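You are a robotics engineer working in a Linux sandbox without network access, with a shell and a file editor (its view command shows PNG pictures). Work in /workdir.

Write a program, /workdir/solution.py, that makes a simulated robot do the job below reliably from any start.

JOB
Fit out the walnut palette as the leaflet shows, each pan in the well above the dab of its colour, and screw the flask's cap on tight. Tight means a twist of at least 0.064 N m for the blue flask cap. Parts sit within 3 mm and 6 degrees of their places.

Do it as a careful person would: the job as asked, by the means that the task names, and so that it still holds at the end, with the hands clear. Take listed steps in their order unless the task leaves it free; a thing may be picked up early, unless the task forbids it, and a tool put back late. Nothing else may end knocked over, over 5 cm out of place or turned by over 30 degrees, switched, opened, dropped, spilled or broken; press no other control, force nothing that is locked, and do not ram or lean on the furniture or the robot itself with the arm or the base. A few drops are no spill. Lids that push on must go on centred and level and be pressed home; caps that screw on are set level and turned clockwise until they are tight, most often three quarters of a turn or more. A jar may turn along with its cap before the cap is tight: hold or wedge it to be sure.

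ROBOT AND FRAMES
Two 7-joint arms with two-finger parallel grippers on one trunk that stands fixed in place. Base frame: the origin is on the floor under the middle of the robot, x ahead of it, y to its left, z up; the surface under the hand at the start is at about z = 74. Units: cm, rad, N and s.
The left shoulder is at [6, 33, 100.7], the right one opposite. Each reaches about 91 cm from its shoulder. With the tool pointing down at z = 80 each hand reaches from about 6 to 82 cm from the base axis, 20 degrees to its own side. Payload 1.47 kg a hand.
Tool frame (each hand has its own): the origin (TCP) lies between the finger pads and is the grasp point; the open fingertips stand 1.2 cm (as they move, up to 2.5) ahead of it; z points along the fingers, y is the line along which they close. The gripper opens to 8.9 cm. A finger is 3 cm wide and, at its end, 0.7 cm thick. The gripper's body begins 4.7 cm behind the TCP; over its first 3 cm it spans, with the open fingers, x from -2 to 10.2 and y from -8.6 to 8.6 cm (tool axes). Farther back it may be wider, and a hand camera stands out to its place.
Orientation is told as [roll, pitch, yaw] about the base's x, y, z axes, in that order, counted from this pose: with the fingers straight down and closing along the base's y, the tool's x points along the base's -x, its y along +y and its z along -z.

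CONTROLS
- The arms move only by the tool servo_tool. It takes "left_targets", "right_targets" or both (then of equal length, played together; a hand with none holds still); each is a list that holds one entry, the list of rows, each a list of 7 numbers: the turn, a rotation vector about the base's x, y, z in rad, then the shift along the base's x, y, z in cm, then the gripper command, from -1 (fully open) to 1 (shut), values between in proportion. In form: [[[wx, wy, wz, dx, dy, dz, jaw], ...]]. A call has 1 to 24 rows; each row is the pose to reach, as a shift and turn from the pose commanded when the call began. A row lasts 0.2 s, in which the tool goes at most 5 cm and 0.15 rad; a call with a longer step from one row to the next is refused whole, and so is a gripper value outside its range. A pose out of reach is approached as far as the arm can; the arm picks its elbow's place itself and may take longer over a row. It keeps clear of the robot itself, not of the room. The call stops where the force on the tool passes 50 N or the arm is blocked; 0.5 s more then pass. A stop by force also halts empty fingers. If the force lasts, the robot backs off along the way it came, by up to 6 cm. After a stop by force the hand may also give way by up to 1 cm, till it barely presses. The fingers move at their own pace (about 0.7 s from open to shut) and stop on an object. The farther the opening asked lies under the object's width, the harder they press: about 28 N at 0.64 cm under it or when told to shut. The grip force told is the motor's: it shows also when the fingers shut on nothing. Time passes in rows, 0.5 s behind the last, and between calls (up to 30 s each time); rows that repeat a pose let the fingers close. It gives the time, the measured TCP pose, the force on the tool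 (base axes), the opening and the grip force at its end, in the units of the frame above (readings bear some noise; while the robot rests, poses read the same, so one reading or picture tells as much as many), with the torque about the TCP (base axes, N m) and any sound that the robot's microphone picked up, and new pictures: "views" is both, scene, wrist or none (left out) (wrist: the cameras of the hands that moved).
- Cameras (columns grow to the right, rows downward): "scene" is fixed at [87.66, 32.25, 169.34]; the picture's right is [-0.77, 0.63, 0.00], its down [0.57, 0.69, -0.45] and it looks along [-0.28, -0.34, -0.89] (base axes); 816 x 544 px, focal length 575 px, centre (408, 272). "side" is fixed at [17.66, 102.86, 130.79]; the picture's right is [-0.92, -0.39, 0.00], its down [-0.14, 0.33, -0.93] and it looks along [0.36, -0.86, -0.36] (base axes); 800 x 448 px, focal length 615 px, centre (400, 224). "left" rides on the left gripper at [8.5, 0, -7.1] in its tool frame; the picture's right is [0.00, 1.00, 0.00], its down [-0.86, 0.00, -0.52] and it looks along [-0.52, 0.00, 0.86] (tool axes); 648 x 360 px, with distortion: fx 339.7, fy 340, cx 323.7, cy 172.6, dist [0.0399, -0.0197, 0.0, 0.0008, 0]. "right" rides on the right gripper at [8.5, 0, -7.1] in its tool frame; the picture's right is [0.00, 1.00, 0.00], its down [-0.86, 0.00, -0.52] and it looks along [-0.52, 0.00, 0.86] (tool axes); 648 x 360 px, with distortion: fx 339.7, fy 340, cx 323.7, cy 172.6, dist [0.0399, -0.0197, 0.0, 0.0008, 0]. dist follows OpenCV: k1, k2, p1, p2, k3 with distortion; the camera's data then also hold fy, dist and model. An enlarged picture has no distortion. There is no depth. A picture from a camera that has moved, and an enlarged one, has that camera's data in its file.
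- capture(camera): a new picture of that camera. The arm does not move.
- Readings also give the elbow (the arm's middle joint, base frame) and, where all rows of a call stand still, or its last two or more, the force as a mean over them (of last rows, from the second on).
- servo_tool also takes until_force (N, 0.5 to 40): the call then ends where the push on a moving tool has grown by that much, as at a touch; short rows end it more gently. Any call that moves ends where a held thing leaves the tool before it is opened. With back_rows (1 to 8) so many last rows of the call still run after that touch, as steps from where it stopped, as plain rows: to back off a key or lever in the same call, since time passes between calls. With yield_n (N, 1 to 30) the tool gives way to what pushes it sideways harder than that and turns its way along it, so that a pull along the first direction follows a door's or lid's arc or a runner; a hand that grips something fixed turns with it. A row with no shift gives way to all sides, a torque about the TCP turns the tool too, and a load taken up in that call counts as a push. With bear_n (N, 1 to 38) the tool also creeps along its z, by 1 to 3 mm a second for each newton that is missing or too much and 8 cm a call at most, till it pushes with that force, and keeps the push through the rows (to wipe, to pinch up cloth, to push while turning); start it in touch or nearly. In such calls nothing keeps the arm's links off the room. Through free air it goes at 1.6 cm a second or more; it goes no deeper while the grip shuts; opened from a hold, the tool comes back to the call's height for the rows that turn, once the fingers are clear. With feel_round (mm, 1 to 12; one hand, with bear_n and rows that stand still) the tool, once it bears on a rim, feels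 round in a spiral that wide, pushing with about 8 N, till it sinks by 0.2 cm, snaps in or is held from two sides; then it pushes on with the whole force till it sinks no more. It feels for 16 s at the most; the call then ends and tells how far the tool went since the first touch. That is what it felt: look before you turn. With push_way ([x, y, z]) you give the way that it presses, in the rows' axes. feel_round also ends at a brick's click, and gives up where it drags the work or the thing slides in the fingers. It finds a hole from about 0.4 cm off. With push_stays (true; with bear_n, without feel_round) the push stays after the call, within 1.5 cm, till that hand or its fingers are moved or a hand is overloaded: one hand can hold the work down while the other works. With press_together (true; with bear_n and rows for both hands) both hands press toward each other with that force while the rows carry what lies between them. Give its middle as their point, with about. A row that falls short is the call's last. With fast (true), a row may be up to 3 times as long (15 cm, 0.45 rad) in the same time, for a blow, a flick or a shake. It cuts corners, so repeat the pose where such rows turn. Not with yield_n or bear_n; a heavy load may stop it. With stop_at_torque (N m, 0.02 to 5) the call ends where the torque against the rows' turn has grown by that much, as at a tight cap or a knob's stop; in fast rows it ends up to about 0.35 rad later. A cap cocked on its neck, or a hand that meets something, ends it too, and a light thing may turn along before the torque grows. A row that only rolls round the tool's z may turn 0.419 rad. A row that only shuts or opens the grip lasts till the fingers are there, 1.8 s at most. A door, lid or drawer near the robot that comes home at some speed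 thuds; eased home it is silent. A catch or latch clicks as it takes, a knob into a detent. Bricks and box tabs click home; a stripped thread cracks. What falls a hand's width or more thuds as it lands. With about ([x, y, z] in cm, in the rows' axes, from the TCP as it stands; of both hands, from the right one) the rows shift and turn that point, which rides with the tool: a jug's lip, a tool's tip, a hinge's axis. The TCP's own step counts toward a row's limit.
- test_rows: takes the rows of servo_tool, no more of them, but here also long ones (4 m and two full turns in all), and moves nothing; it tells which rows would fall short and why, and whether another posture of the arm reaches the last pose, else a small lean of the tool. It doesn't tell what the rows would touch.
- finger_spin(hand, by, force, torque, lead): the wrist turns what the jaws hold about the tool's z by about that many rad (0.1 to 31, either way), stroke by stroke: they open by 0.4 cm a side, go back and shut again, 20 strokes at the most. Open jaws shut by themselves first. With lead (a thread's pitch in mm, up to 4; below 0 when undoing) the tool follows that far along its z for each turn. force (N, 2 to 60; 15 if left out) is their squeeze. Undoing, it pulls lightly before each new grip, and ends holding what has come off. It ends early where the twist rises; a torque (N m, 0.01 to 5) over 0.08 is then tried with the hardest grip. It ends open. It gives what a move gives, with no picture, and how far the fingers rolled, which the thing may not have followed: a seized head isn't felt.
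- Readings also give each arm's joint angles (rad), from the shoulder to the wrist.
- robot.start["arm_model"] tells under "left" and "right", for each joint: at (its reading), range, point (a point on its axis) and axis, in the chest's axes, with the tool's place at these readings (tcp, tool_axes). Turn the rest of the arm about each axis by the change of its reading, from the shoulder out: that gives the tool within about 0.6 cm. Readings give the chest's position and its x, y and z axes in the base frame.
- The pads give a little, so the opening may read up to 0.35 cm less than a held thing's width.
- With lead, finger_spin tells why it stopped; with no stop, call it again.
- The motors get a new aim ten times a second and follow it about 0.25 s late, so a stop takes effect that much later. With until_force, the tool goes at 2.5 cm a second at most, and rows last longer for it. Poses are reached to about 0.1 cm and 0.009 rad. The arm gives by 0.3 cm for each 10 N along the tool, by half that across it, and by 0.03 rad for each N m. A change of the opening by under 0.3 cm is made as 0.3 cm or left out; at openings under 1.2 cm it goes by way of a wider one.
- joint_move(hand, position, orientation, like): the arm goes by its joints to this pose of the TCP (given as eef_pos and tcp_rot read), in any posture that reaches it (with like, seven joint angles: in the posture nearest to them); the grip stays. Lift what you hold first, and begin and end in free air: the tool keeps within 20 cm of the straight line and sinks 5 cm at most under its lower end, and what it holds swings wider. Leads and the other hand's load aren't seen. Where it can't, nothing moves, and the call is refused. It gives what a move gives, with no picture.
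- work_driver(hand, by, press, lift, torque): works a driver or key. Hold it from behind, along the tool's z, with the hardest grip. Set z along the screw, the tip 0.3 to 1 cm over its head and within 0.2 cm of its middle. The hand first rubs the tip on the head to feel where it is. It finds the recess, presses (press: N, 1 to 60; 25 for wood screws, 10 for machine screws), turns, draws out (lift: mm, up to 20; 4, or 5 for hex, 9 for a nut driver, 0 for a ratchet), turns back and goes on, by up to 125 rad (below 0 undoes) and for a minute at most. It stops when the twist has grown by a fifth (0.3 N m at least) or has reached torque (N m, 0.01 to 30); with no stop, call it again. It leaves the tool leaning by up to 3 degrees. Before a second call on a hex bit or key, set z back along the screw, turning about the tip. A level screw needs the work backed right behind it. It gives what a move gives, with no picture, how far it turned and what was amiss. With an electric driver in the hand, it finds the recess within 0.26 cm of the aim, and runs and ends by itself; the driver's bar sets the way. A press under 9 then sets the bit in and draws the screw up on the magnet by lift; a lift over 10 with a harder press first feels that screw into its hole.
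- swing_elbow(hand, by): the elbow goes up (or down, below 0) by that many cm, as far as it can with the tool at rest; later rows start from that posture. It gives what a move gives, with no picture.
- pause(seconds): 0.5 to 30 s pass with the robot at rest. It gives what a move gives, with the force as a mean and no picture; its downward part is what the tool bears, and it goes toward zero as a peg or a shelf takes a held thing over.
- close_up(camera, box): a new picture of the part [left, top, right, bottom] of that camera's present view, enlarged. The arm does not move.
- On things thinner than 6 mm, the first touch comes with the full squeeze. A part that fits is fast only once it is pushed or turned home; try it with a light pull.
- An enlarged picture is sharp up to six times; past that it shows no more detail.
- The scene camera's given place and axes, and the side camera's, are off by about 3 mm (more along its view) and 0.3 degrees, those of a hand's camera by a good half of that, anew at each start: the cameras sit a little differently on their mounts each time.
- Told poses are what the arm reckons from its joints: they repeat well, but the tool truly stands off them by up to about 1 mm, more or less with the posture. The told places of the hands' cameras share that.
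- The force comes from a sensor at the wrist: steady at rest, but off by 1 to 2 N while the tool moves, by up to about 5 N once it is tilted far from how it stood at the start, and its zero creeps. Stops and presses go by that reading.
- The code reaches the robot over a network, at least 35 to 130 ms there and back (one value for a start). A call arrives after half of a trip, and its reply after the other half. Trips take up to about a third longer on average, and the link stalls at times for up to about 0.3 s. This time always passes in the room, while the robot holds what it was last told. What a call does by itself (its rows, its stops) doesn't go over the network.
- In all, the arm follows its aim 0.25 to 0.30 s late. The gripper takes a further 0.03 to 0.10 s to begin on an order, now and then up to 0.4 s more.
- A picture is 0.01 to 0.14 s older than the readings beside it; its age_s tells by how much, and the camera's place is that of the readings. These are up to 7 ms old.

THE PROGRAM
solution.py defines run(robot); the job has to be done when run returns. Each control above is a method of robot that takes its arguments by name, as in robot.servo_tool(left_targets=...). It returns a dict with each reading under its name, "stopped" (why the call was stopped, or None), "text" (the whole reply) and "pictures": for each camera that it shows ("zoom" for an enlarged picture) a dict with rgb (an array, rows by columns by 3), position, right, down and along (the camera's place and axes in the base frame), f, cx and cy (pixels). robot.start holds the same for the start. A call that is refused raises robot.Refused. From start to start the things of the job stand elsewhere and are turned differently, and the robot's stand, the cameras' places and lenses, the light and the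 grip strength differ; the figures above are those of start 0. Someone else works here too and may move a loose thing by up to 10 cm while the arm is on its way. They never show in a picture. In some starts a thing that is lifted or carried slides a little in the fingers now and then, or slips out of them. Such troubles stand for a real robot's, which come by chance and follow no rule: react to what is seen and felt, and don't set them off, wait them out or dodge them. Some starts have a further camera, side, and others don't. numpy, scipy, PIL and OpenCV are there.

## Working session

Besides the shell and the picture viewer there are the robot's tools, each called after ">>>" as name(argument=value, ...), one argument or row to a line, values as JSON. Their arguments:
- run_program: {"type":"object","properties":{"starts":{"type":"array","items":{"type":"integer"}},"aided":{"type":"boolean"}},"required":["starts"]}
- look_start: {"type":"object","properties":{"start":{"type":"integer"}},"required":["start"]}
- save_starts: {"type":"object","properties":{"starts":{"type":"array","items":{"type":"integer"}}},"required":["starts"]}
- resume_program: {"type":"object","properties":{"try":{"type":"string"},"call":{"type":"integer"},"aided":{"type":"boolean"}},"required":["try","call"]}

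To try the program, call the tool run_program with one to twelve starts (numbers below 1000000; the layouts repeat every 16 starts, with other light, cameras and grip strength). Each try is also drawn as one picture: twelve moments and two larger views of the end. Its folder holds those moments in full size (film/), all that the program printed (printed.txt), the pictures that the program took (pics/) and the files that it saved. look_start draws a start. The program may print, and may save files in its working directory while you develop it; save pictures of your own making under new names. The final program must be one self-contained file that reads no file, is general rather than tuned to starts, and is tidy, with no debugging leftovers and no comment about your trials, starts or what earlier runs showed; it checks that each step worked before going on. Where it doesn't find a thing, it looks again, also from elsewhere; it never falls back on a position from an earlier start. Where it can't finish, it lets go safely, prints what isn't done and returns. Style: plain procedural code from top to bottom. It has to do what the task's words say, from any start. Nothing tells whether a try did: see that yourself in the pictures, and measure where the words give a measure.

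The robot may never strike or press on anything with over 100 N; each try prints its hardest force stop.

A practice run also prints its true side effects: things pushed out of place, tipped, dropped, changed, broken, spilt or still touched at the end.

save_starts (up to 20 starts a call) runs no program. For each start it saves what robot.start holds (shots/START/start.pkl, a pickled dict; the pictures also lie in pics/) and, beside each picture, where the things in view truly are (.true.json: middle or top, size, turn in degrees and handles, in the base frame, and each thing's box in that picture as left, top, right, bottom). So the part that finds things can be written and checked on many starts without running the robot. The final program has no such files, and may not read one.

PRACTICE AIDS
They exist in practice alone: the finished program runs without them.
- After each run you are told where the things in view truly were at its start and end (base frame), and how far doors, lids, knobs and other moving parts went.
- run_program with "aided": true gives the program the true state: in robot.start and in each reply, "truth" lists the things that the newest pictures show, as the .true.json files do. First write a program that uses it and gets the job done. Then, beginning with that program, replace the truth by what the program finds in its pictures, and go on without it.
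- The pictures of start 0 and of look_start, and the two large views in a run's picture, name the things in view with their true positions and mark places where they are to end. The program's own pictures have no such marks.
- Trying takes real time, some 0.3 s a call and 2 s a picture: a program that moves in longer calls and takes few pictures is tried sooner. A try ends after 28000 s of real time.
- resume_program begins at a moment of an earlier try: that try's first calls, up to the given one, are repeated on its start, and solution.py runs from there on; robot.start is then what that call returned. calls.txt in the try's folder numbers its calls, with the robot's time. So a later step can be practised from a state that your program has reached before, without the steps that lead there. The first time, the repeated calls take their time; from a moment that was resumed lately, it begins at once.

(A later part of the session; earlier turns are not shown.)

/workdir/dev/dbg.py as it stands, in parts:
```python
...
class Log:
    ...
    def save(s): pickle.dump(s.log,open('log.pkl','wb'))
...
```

```bash
cd /workdir && md5sum solution.py && ls runs/025_start108 runs/025_start108/film && cat > tmp/check025.py <<'EOF'
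import numpy as np
names="yellow orange red pink purple green teal blue brown black dish sponge cup flask brush".split()
seat={}
for i,n in enumerate(["purple","pink","red","orange","yellow"]): seat[n]=(-0.2-2.5*i,1.3)
for i,n in enumerate(["black","brown","blue","teal","green"]): seat[n]=(-0.2-2.5*i,-4.5)
seat.update(brush=(-5.2,6.0),sponge=(4.3,5.3),dish=(4.3,-2.1),flask=(9.8,3.7),cup=(9.8,-3.5))
D={
108:((42.6,4.6,-145),[(51.7,9.4,35),(49.6,8.0,35),(47.6,6.6,35),(45.5,5.1,35),(43.5,3.7,35),(48.4,14.2,35),(46.3,12.7,-145),(44.3,11.3,-145),(42.2,9.9,-145),(40.2,8.4,35),(37.9,3.9,35),(42.1,-2.2,35),(32.6,1.8,42),(36.7,-4.0,36),(50.2,2.7,-145)]),
109:((60.7,-11.9,173),[(70.6,-14.4,173),(68.2,-14.1,173),(65.7,-13.8,-8),(63.2,-13.6,173),(60.7,-13.2,-7),(71.3,-8.7,173),(68.9,-8.4,-7),(66.4,-8.1,173),(63.9,-7.8,-7),(61.4,-7.5,-7),(56.6,-9.3,-7),(55.7,-16.6,173),(51.4,-7.3,84),(50.5,-14.4,174),(65.1,-18.5,173)]),
110:((56.0,-4.9,-96),[(58.4,5.1,-96),(58.1,2.6,-96),(57.9,0.1,84),(57.6,-2.4,-96),(57.3,-4.8,84),(52.6,5.7,-96),(52.4,3.2,84),(52.1,0.7,-96),(51.9,-1.8,-96),(51.6,-4.3,-96),(53.5,-9.0,84),(60.8,-9.8,-96),(51.6,-14.3,103),(58.6,-15.1,-95),(62.5,-0.4,-96)]),
111:((47.8,-10.8,164),[(57.3,-14.9,-16),(54.8,-14.1,164),(52.5,-13.5,-16),(50.1,-12.8,164),(47.7,-12.1,164),(58.9,-9.2,164),(56.5,-8.6,164),(54.1,-7.9,164),(51.7,-7.2,-16),(49.2,-6.6,164),(44.3,-7.6,-16),(42.3,-14.7,-16),(39.4,-4.7,-166),(37.4,-11.7,165),(51.2,-18.0,164)]),
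112:((61.2,-14.7,-90),[(62.6,-4.5,-90),(62.6,-7.0,-90),(62.6,-9.5,-90),(62.6,-12.0,90),(62.6,-14.5,90),(56.9,-4.5,90),(56.8,-7.0,90),(56.8,-9.4,89),(56.8,-11.9,-90),(56.7,-14.5,90),(59.1,-19.0,90),(66.5,-19.1,89),(57.7,-24.5,144),(64.8,-24.5,90),(67.4,-9.5,-90)]),
113:((43.2,-17.2,-179),[(53.4,-18.3,1),(50.9,-18.3,-179),(48.4,-18.4,1),(45.9,-18.4,1),(43.4,-18.5,1),(53.3,-12.5,1),(50.9,-12.5,1),(48.4,-12.6,-179),(45.8,-12.6,1),(43.3,-12.7,-179),(38.9,-15.1,-179),(39.0,-22.6,-179),(33.4,-13.8,117),(33.5,-21.0,2),(48.5,-23.0,-179)]),
114:((62.5,-6.6,-93),[(64.4,3.5,87),(64.2,1.0,87),(64.0,-1.5,-93),(63.9,-4.0,-93),(63.8,-6.5,-93),(58.5,3.8,87),(58.4,1.3,-93),(58.3,-1.2,87),(58.1,-3.7,-93),(58.0,-6.2,87),(60.1,-10.8,-93),(67.6,-11.3,-93),(58.4,-16.3,-29),(65.6,-16.6,-92),(68.8,-1.7,-92)]),
115:((65.3,5.2,-91),[(66.7,15.4,89),(66.7,12.9,-91),(66.7,10.3,-91),(66.6,7.9,89),(66.6,5.3,89),(60.9,15.4,-91),(60.9,13.0,89),(60.8,10.5,89),(60.8,8.0,-91),(60.8,5.5,89),(63.0,0.9,-91),(70.4,0.8,-91),(61.6,-4.5,-128),(68.8,-4.7,-90),(71.3,10.3,-91)]),
}
for s,((px,py,a),L) in D.items():
    c,sn=np.cos(np.radians(a)),np.sin(np.radians(a)); out=[]
    for n,(x,y,t) in zip(names,L):
        u=c*(x-px)+sn*(y-py); v=-sn*(x-px)+c*(y-py)
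        da=0 if n=="cup" else abs((t-a+90)%180-90)
        out.append((10*np.hypot(u-seat[n][0],v-seat[n][1]),n,da))
    out.sort(reverse=True)
    print(s,[(n,round(e,1)) for e,n,_ in out[:3]],"max turn",max(d for _,_,d in out))
EOF
python3 tmp/check025.py; for d in runs/024_start* runs/025_start*; do echo "== $d"; cat $d/printed.txt; done
```

```text
bb398c5aa2b81201cdf0f2c6efef8c1e  solution.py
runs/025_start108:
calls.txt
film
film.png
pics
printed.txt
solution.py

runs/025_start108/film:
00_0s.png
01_29s.png
02_94s.png
03_120s.png
04_158s.png
05_195s.png
06_256s.png
07_322s.png
08_400s.png
09_497s.png
10_651s.png
11_825s.png
108 [('brush', np.float64(1.1)), ('red', np.float64(0.8)), ('brown', np.float64(0.7))] max turn 1
109 [('sponge', np.float64(0.9)), ('dish', np.float64(0.9)), ('pink', np.float64(0.8))] max turn 1
110 [('brown', np.float64(1.1)), ('cup', np.float64(1.1)), ('black', np.float64(0.9))] max turn 1
111 [('green', np.float64(1.0)), ('sponge', np.float64(0.9)), ('orange', np.float64(0.8))] max turn 1
112 [('brush', np.float64(2.0)), ('green', np.float64(2.0)), ('brown', np.float64(1.4))] max turn 1
113 [('brush', np.float64(1.1)), ('teal', np.float64(1.0)), ('cup', np.float64(0.9))] max turn 1
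114 [('cup', np.float64(1.3)), ('sponge', np.float64(1.3)), ('flask', np.float64(0.8))] max turn 1
115 [('dish', np.float64(1.3)), ('sponge', np.float64(1.2)), ('green', np.float64(1.1))] max turn 1
== runs/024_start100
purple: no grip, looking again
cap: fingers rolled 11.7 rad; the twist at the wrist rose to the torque asked for
All parts are in and the cap is tight.
== runs/024_start101
teal: no grip, looking again
cap: fingers rolled 12.3 rad; the twist at the wrist rose to the torque asked for
All parts are in and the cap is tight.
== runs/024_start102
cap: fingers rolled 12.3 rad; the twist at the wrist rose to the torque asked for
All parts are in and the cap is tight.
== runs/024_start103
purple: slipped out of the fingers
cap: fingers rolled 12.2 rad; the twist at the wrist rose to the torque asked for
All parts are in and the cap is tight.
== runs/024_start104
cap: no grip, looking again
cap: fingers rolled 11.7 rad; the twist at the wrist rose to the torque asked for
All parts are in and the cap is tight.
== runs/024_start105
dish: slipped out of the fingers
cap: fingers rolled 12.5 rad; the twist at the wrist rose to the torque asked for
All parts are in and the cap is tight.
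== runs/024_start106
cap: fingers rolled 12.2 rad; the twist at the wrist rose to the torque asked for
All parts are in and the cap is tight.
== runs/024_start107
pink: slipped out of the fingers
orange: no grip, looking again
dish: slipped out of the fingers
sponge: slipped out of the fingers
cap: fingers rolled 12.1 rad; the twist at the wrist rose to the torque asked for
All parts are in and the cap is tight.
== runs/025_start108
teal: slipped out of the fingers
cap: fingers rolled 12.1 rad; the twist at the wrist rose to the torque asked for
All parts are in and the cap is tight.
== runs/025_start109
flask: slipped out of the fingers
flask: slipped out of the fingers
cap: fingers rolled 12.4 rad; the twist at the wrist rose to the torque asked for
All parts are in and the cap is tight.
== runs/025_start110
brush: not in, taking it back to the table
cap: fingers rolled 12.3 rad; the twist at the wrist rose to the torque asked for
All parts are in and the cap is tight.
== runs/025_start111
cap: fingers rolled 12.1 rad; the twist at the wrist rose to the torque asked for
All parts are in and the cap is tight.
== runs/025_start112
cap: fingers rolled 11.7 rad; the twist at the wrist rose to the torque asked for
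All parts are in and the cap is tight.
== runs/025_start113
cap: fingers rolled 12.4 rad; the twist at the wrist rose to the torque asked for
All parts are in and the cap is tight.
== runs/025_start114
cap: fingers rolled 12.3 rad; the twist at the wrist rose to the torque asked for
All parts are in and the cap is tight.
== runs/025_start115
cap: fingers rolled 12.3 rad; the twist at the wrist rose to the torque asked for
All parts are in and the cap is tight.
```

View /workdir/runs/025_start109/film.png

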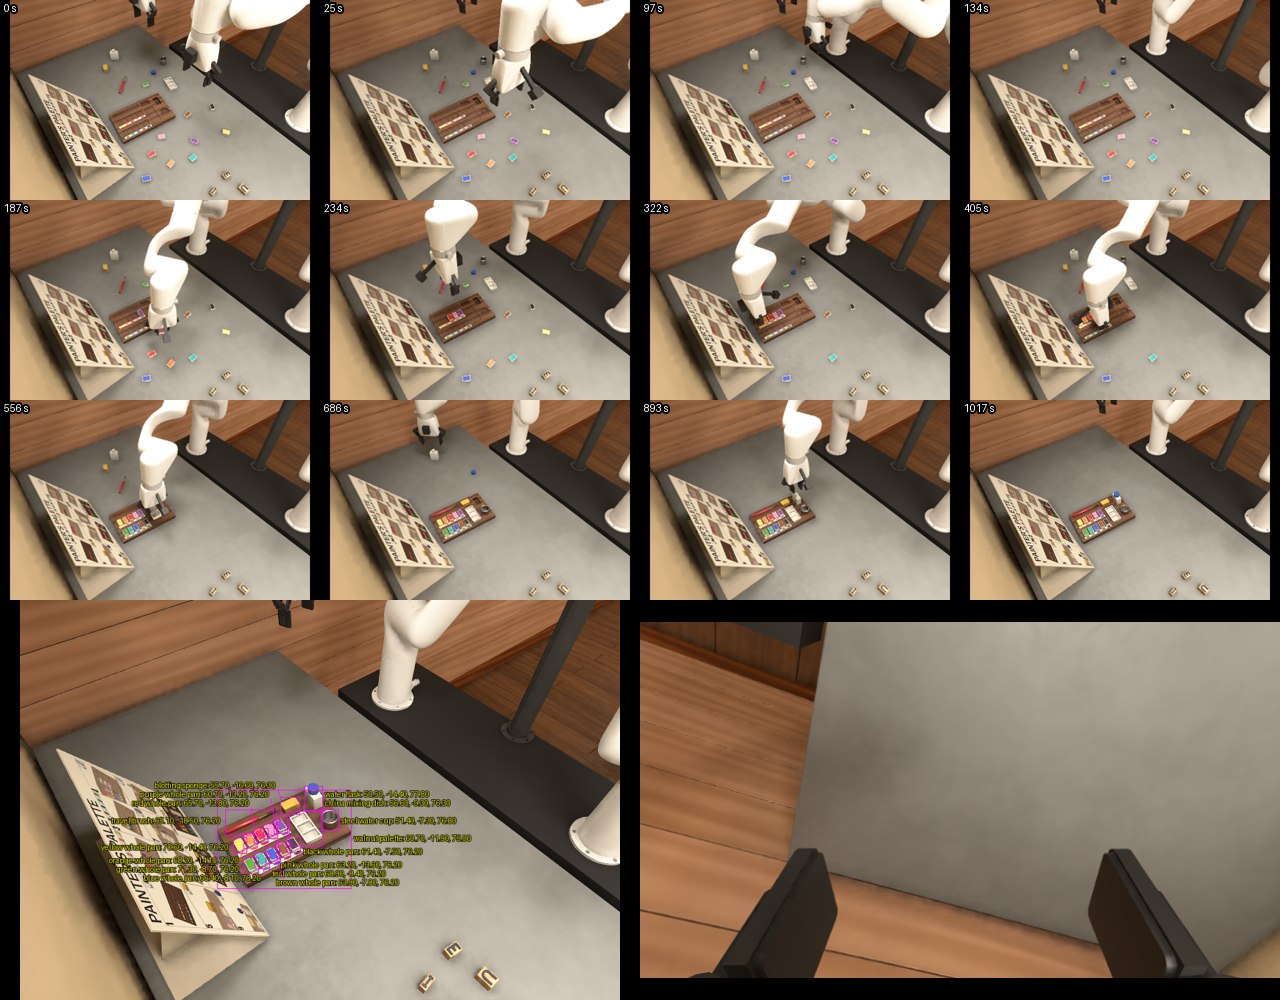

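View /workdir/runs/025_start110/film.png

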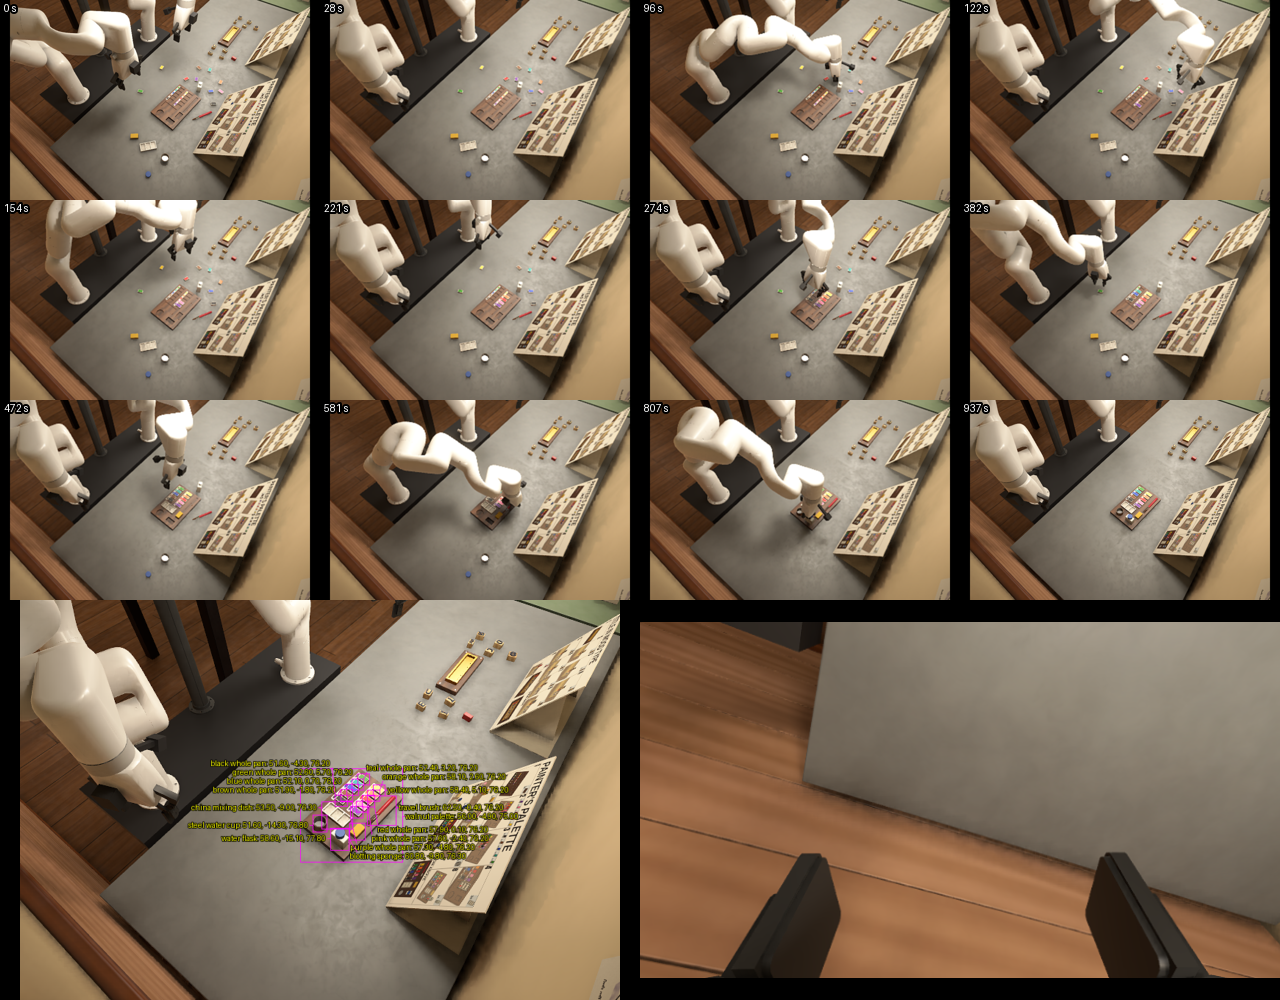

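```bash
cd /workdir && ls runs/025_start109/pics | tail -12; echo; tail -15 runs/025_start109/calls.txt | cut -c1-260; echo; grep -il -E "thud|crack" runs/024_start*/calls.txt runs/025_start*/calls.txt; python3 -c "
from PIL import Image
print(Image.open('runs/025_start109/film/'+sorted(__import__('os').listdir('runs/025_start109/film'))[-1]).size)"; sed -n '/^def run/,$p' solution.py
```

```text
631_right.json
631_right.png
632_zoom.json
632_zoom.png
640_right.json
640_right.png
645_right.json
645_right.png
649_right.json
649_right.png
653_right.json
653_right.png

590 991.1 s capture
591 992.5 s servo_tool
592 997.5 s joint_move
593 998.4 s servo_tool
594 999.1 s servo_tool
595 999.2 s capture
596 1003.7 s joint_move
597 1004.7 s servo_tool
598 1005.5 s servo_tool
599 1005.6 s capture
600 1008.2 s joint_move
601 1009.0 s servo_tool
602 1009.8 s servo_tool
603 1009.9 s capture
604 1016.5 s joint_move

(640, 400)
def run(robot):
    job = {'robot': robot, 'arms': {hand: arm_of(robot.start, hand) for hand in HANDS}, 'things': [], 'placed': {}, 'last': {},
           'astray': set(), 'felt': set(), 'balked': [], 'held': None, 'tight': False,
           'seen': np.zeros(CELLS.shape[:2], int), 'bare': np.zeros(CELLS.shape[:2], int),
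           'strangers': np.zeros(CELLS.shape[:2], bool)}
    note_readings(job, robot.start)
    for hand, arm in job['arms'].items():
        arm.update(jaw=-1.0, error=np.eye(4), mount=np.linalg.inv(arm['now']) @ camera_pose(robot.start['pictures'][hand]))
    try:
        fit_out(job)
    except Exception as error:
        print('Stopped:', error)
        if job['held']:
            lower_and_let_go(job)
    for hand in HANDS:
        park(job, hand)
    missing = [name for name in ORDER if name not in job['placed']]
    print('Not done: ' + ', '.join(missing) if missing else 'All parts are in and the cap is tight.')
```

```bash
cd /workdir && grep -n -E "^def |#|print\(" solution.py | cut -c1-190 | head -220; head -30 solution.py; grep -n -E "open\(|truth|pickle|imwrite|\.save\(" solution.py
```

```text
14:# ---------------------------------------------------------------- geometry
16:def turn(vector):
20:def turn_vector(matrix):
24:def pose(place=(0, 0, 0), vector=(0, 0, 0)):
30:def level(x, y, z, yaw):
34:def shifted(matrix, shift):
38:def apply(matrix, points):
42:def difference(first, second):
48:def yaw_of(matrix):
52:def apart(first, second):
56:def wrap(angle):
60:def box(length, width, low, high, radius=0.0, x=0.0, y=0.0):
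67:def drum(radius, low, high, x=0.0, y=0.0):
72:def rod(*stations):
78:# ---------------------------------------------------------------- the kit
89:# Every shape is a list of convex bodies; seen from above, a later body hides the earlier ones.
107:# Turn about the upright axis after which a thing looks the same; 0 for round things.
111:# Colours on a scale where the table is a grey of 0.45.
117:# Where the middle of each part goes on the palette, and how deep the pockets are.
120:# How far over a part's foot the fingertips stay.
124:# ---------------------------------------------------------------- pictures and edge fitting
126:def fingertip(width):
131:def prepare(shot, tool, width):
153:def move_camera(picture, motion):
158:def project(picture, points):
163:def on_plane(picture, pixels, z):
168:def in_frame(picture, pixels):
172:def sample(image, pixels):
178:def bearing(picture, points):
184:def rim(picture, body):
189:def behind(picture, corners, points, margin=0.0):
197:def over_relief(relief, points):
202:def in_sight(picture, points, cover):
213:def bodies_of(kind, where):
217:def outline(picture, kind, where, spacing):
221:    # What has sunk into its pocket shows down to the palette's top only.
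239:def normals_at(picture, points, ways):
244:def doubled(normals):
248:def support(picture, kind, where, cover):
259:def painted(picture, bodies):
268:def pixels_per_cm(picture, where):
272:def search(picture, kind, guesses, axes, radius, step, cover=()):
288:def search_level(picture, kind, guess, yaws, radius, step, cover):
293:def edge_offsets(picture, pixels, normals, reach):
306:def edge_equations(picture, cover, kind, where, reach):
324:def fit(views, kind, start, spread, reach=0.2):
341:def find_table(picture):
360:# ---------------------------------------------------------------- finding things
367:def colour_at(picture, points):
371:def colour_misfit(picture, seen, beside, ground, name):
382:def judge(picture, kind, where):
405:def patches(mask, size):
413:def sightings(picture, kinds):
437:def review(thing, picture):
456:def near_stranger(job, place, margin):
461:def yaw_gap(kind, first, second):
466:def absorb(job, pictures):
490:def loose_parts(job):
502:def placed_bodies(job, palette, leave=None):
506:def track_palette(job, picture, guess, cover, radius=0.8):
519:def find_palette(job, pictures, cover=()):
538:def read_dabs(job, pictures):
558:# ---------------------------------------------------------------- places and the chart of the table
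560:def middle_of(kind, where):
564:def variants(kind, where):
569:def seat_of(job, name):
576:def sits_well(job, name, where):
584:def cloud(kind, where):
594:def footprint(kind, where, margin):
599:def chart(job):
602:    known = np.any([footprint(kind, where, 1.3) for kind, where in things + [('palette', job['palette'])]], axis=0)
609:# ---------------------------------------------------------------- finding parts that have fallen
611:def turned(kind, where, vector):
616:def known_bodies(job, leave):
621:def relief_of(job, leave):
632:def mark_oddities(job, name, picture):
650:def ways_to_lie(kind):
661:def match(pictures, kind, guesses, shifts, blur):
676:def refit(pictures, kind, where, play, lift=0.5):
683:def settle(pictures, kind, where):
695:def face_up(kind, where):
705:def flattened(kind, where):
709:def rested(pictures, kind, where):
716:def colour_mark(picture, name, where):
730:def credit(job, pictures, name, where):
753:def odd_spots(job, name, pictures, near):
773:def find_fallen(job, name, pictures, near):
798:# ---------------------------------------------------------------- the arms
805:def arm_of(start, hand):
814:def forward(arm, joints):
827:def azimuth(arm, tool):
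831:def posture(arm, tool):
848:def camera_pose(shot):
854:def note_readings(job, reply):
861:def look(job, hand, part=None):
872:def look_closely(job, hand, picture, points):
880:def lean_and_wrist(arm, tool):
888:def between(arm, start, goal, step):
898:def send(job, hand, poses, **options):
905:def glide(job, hand, goal, step=3.5, **options):
918:def rise(job, hand, height):
922:def set_opening(job, hand, width):
929:def staging(arm, tool):
938:def swing(job, hand, goal):
955:def park(job, hand):
961:def travel(job, hand, goal):
972:# ---------------------------------------------------------------- planning
978:def obstacles(job, leave=None, with_palette=True):
988:def hand_boxes(width, opening):
999:def headroom(tool, width, opening):
1006:def clearance(points, tool, width, opening, load=None):
1017:def crowding(gap):
1021:def strain(arm, tool, points, width, opening):
1024:    # Under a leaning hand the elbow swings out the way of the wrist.
1039:def grips(kind, lean, final):
1052:def balking(job, tool):
1058:def picks(job, kind, source, lean, final, points):
1068:def best_move(job, name, source, goals, final, points, goal_points, limit=np.inf):
1085:def free_spots(kind, points, start, end):
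1094:def plan(job, name, source):
1115:# ---------------------------------------------------------------- planning for parts that have fallen
1117:def closing_axes(kind, source):
1131:def downward(across):
1137:def rescue_grips(kind, source, points):
1166:def landings(kind, held, width):
1181:def best_landing(arm, options, held, width, points, spots, limit=np.inf):
1192:def rescue(job, name, source):
1211:# ---------------------------------------------------------------- looking round
1213:# Where the left hand looks from (x, y, heading); the right hand takes the mirrored poses.
1221:def survey(job, stations):
1234:def calibrate(job, pictures):
1263:def views_of(job, place, height, count):
1280:def follow_palette(job, pictures):
1290:def search_for(job, name, places, least):
1312:def strange_places(job, kind):
1319:def locate(job, name):
1336:    job['bare'] += 20 * footprint(kind, where, 1.5)
1340:def take_stock(job):
1356:# ---------------------------------------------------------------- handling
1358:# Where a part is aimed, try after try, as shifts along and across the tool.
1362:def sight(job, hand, name, planned):
1372:def holding(arm):
1377:def pick_up(job, name, source, move):
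1391:            job['bare'] += 20 * footprint(kind, source, 1.3)
1395:    print(f'{name}: no grip, looking again')
1401:def rigid_in_hand(views, kind, held):
1406:    # The size in the picture tells the depth of a part in the hand, unless it is seen end-on.
1414:def sponge_in_hand(views, held, width):
1421:def in_hand(job, hand, kind, held, closely):
1431:def carry(job, hand, name, held, goal):
1445:def let_go(job):
1454:def lower_and_let_go(job):
1463:def put_down(job, hand, name, held, goal):
1467:        print(f'{name}: slipped out of the fingers on the way to a free spot')
1472:def put_aside(job, hand, name, held):
1484:def over_palette(job, hand, name, held, seat):
1506:def line_up(job, hand, name, held, aim):
1525:def still_to_go(job, hand, held, seat):
1530:def wiggle(job, hand):
1538:def insert(job, hand, name, held, seat):
1542:    # The fingers meet the palette before the brush is right down; it drops the rest of the way into its groove.
1558:def cap_seat(job, hand, held, seat):
1567:def screw_tight(job, hand):
1577:    print(f'cap: fingers rolled {rolled:.1f} rad; {outcome or "it never resisted"}')
1584:def perches(kind, seat):
1591:def seen_in_place(job, name, pictures):
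1606:def seat_part(job, hand, name, held, seat):
1611:        print(f'{name}: ' + ('not in, taking it back to the table' if holding(job['arms'][hand]) else 'slipped out of the fingers'))
1623:def fit_in(job, name):
1655:def inspect(job):
1661:        print(f'{name}: does not seem to sit in its place, looking closer')
1666:def fit_out(job):
1690:def run(robot):
1701:        print('Stopped:', error)
1707:    print('Not done: ' + ', '.join(missing) if missing else 'All parts are in and the cap is tight.')
"""Fits out the walnut palette in the leaflet's order and screws the flask's cap on.

Lengths are in cm. A pose is a 4 x 4 matrix in the base frame; a part's origin is the middle of its foot.
"""
import itertools

import cv2
import numpy as np
from scipy.ndimage import grey_closing, grey_erosion, grey_opening
from scipy.optimize import linear_sum_assignment
from scipy.spatial.transform import Rotation


# ---------------------------------------------------------------- geometry

def turn(vector):
    return cv2.Rodrigues(np.asarray(vector, float))[0]


def turn_vector(matrix):
    return Rotation.from_matrix(matrix[:3, :3]).as_rotvec()


def pose(place=(0, 0, 0), vector=(0, 0, 0)):
    matrix = np.eye(4)
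    matrix[:3, :3], matrix[:3, 3] = turn(vector), place
    return matrix


def level(x, y, z, yaw):
```

```bash
cd /workdir && cat runs/025_start109/pics/653_right.json | head -c 700; echo; cat > tmp/caps16.py <<'EOF'
import glob, json, os, numpy as np
from PIL import Image, ImageDraw
tiles=[]
for d in sorted(glob.glob('runs/024_start*')+glob.glob('runs/025_start*')):
    ps=sorted([p for p in glob.glob(d+'/pics/*.png') if 'zoom' not in p and ('left' in p or 'right' in p)],key=lambda p:int(os.path.basename(p).split('_')[0]))[-3:]
    best=None
    for p in ps:
        a=np.asarray(Image.open(p).convert('RGB')).astype(int)
        import cv2
        m=((a[...,2]>a[...,0]+45)&(a[...,2]>a[...,1]+30)).astype(np.uint8)
        n,l,st,c=cv2.connectedComponentsWithStats(m)
        if n>1:
            k=1+np.argmax(st[1:,4])
            if best is None or st[k,4]>best[0]: best=(st[k,4],p,c[k])
    _,p,c=best
    im=Image.open(p).convert('RGB').resize((400,222),Image.LANCZOS)
    ImageDraw.Draw(im).text((4,4),d[-3:],fill=(255,255,0))
    tiles.append(im)
W=Image.new('RGB',(1600,888))
for i,t in enumerate(tiles): W.paste(t,(400*(i%4),222*(i//4)))
W.save('tmp/caps16.png')
EOF
python3 tmp/caps16.py; sed -n 1558,1690p solution.py
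```

```text
{"position": [60.61, -24.35, 102.12], "right": [-1.0, -0.0006, 0.0073], "down": [0.0033, 0.8564, 0.5164], "along": [-0.0067, 0.5165, -0.8563], "f": 339.7, "cx": 323.7, "cy": 172.6, "fy": 340.0, "dist": [0.0399, -0.0197, 0.0, 0.0008, 0], "model": "radial", "age_s": 0.036}
def cap_seat(job, hand, held, seat):
    """Where the held cap rests on the thread of the flask's neck, as the hand's camera shows the flask."""
    picture = dict(look(job, hand), relief=relief_of(job, 'flask'))
    cover = picture['fingers'] + bodies_of('cap', picture['tool'] @ held)
    flask = fit([(picture, cover)], 'flask', job['palette'] @ job['placed']['flask'], (0.1, 0.1, 0.05, 0.003, 0.003, 0.03))
    neck = apply(np.linalg.inv(job['palette']) @ flask, (0, 0, SIZES['flask'][2] - DEPTHS['cap']))
    return shifted(seat, neck - seat[:3, 3])


def screw_tight(job, hand):
    """Turns the cap clockwise until it resists. One that sticks at once or never takes hold is unscrewed again."""
    arm, robot, rolled = job['arms'][hand], job['robot'], 0.0
    for _ in range(3):
        reply = note_readings(job, robot.finger_spin(hand=hand, by=16.0, force=25.0, torque=CAP_TORQUE, lead=3.0))
        rolled += reply['fingers rolled']
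        if reply['stopped']:
            break
    outcome = reply['stopped'] or ''
    job['tight'] = 'torque' in outcome and rolled > 3
    print(f'cap: fingers rolled {rolled:.1f} rad; {outcome or "it never resisted"}')
    if not job['tight'] and 'nothing' not in outcome:
        note_readings(job, robot.finger_spin(hand=hand, by=-min(rolled, 16.0) - 4.0, force=25.0, lead=-3.0))
    arm['jaw'] = 1.0 if arm['squeeze'] > 0.7 else 1 - 2 * arm['width'] / OPEN
    return job['tight']


def perches(kind, seat):
    """Poses in which a part has one side down in its pocket and the other up on the rim."""
    for way in np.array([(1, 0, 0), (-1, 0, 0), (0, 1, 0), (0, -1, 0)]):
        slope = DEPTHS[kind] / (np.abs(way) @ SIZES[kind] - 0.3)
        yield seat @ pose(0.25 * way + (0, 0, DEPTHS[kind] / 2), slope * np.cross(way, (0, 0, 1)))


def seen_in_place(job, name, pictures):
    """Whether the pictures show a part sitting in its seat. The soft sponge may have ridden up on the rim unfelt."""
    kind, relief, seat = KINDS[name], relief_of(job, name), job['palette'] @ seat_of(job, name)
    views = [(dict(picture, relief=relief, seat=seat), picture['fingers']) for picture in pictures]
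    fits = [(0.0, fit(views, kind, seat, (0.3, 0.3, 0.1, 0.05, 0.05, 0.1), reach=0.25))]
    if kind == 'sponge' and len(views) > 1:
        fits += [(0.04, fit(views, kind, perch, (0.3, 0.3, 0.3, 0.1, 0.1, 0.1), reach=0.25)) for perch in perches(kind, seat)]
    options = []
    for doubt, where in fits:
        edges, shares = np.array([support(picture, kind, where, cover) for picture, cover in views]).T
        options.append((edges @ shares / max(shares.sum(), 0.2) - doubt, where))
    score, where = max(options, key=lambda option: option[0])
    return score > 0.55 and sits_well(job, name, where)


def seat_part(job, hand, name, held, seat):
    """Puts the held part into its seat and checks it there, or takes it back to the table. Returns whether it is in."""
    seen = over_palette(job, hand, name, held, seat)
    done = seen is not None and insert(job, hand, name, seen, cap_seat(job, hand, seen, seat) if name == 'cap' else seat)
    if not done or (name == 'cap' and not screw_tight(job, hand)):
        print(f'{name}: ' + ('not in, taking it back to the table' if holding(job['arms'][hand]) else 'slipped out of the fingers'))
        put_aside(job, hand, name, held if seen is None else seen)
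        return False
    if name not in ('sponge', 'brush'):
        job['felt'].add(name)
    let_go(job)
    set_opening(job, hand, OPEN)
    picture = look(job, hand)
    track_palette(job, picture, job['palette'], picture['fingers'] + bodies_of(KINDS[name], job['palette'] @ seat))
    return seen_in_place(job, name, [picture])


def fit_in(job, name):
    """Gets one part into its place, from wherever it lies or falls on the way. Returns whether that worked."""
    for _ in range(14):
        source = locate(job, name)
        if source is None:
            return False
        if sits_well(job, name, source) and (name != 'cap' or job['tight']):
            return True
        standing = name in loose_parts(job) and loose_parts(job)[name]['pose'] is source
        usual = standing and plan(job, name, source)
        move = usual or rescue(job, name, source)
        if not move:
            return False
        hand, held, seat = move['hand'], np.linalg.inv(move['tool']), np.linalg.inv(job['palette']) @ move['goal']
        job['last'][name] = pose(middle_of(KINDS[name], source))
        if not travel(job, hand, shifted(source @ move['take'], (0, 0, HOVER))):
            continue
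        source = sight(job, hand, name, source) if usual else source
        if source is None:
            continue
        if pick_up(job, name, source, move):
            if move['final'] and seat_part(job, hand, name, held, seat):
                return True
            if not move['final'] and put_down(job, hand, name, held, move['goal']) and usual:
                set_opening(job, hand, OPEN)
                absorb(job, [look(job, hand)])
                continue
        job['astray'].add(name)
        job['unsure'] = True
    return False


def inspect(job):
    """Looks the palette over, and takes the parts that don't seem to sit in it off the list of those placed."""
    pictures = list(views_of(job, job['palette'][:3, 3], 21, 3))
    absorb(job, pictures)
    follow_palette(job, pictures)
    for name in [name for name in job['placed'] if pictures and not seen_in_place(job, name, pictures)]:
        print(f'{name}: does not seem to sit in its place, looking closer')
        job['last'][name] = job['palette'] @ job['placed'].pop(name)
        job['astray'].add(name)


def fit_out(job):
    """Finds the kit and puts the parts in, in the leaflet's order, until all are in or one of them fails."""
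    pictures = survey(job, SURVEY)
    if not find_palette(job, pictures):
        pictures += survey(job, SECOND_SURVEY)
        if not find_palette(job, pictures):
            return
    calibrate(job, pictures)
    absorb(job, pictures)
    job['seats'] = dict(POCKETS, **read_dabs(job, pictures))
    take_stock(job)
    for step, name in enumerate(ORDER):
        job['unsure'] = name in ('sponge', 'cap')
        if not fit_in(job, name):
            return
        job['placed'][name] = seat_of(job, name)
        if job['unsure']:
            inspect(job)
        for earlier in [earlier for earlier in ORDER[:step + 1] if earlier not in job['placed']]:
            if not fit_in(job, earlier):
                return
            job['placed'][earlier] = seat_of(job, earlier)


def run(robot):
```

View /workdir/tmp/caps16.png

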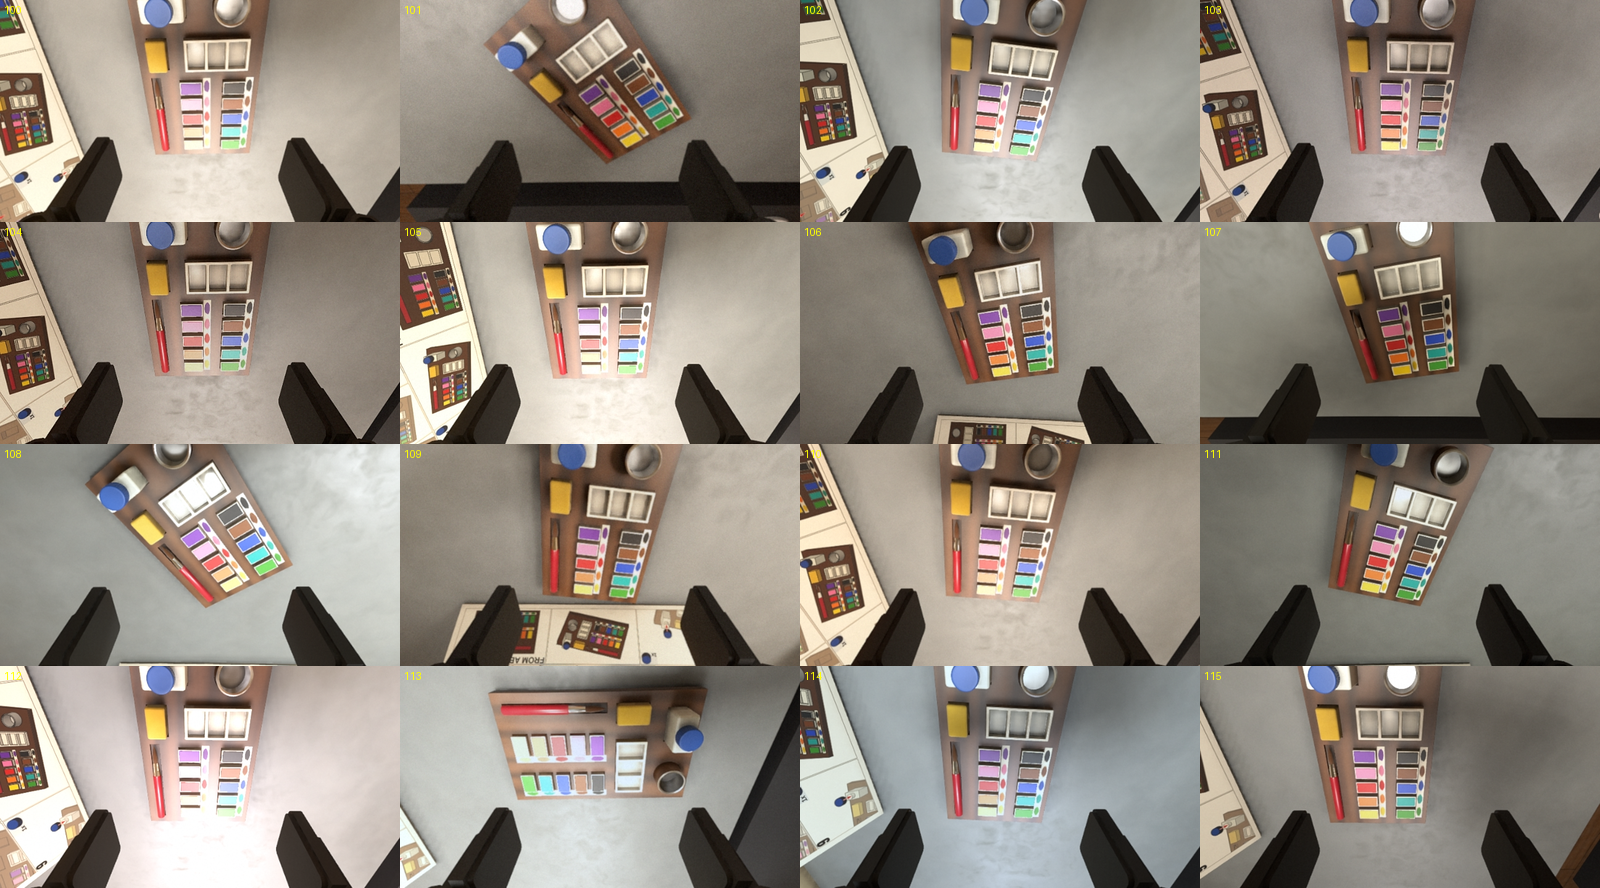

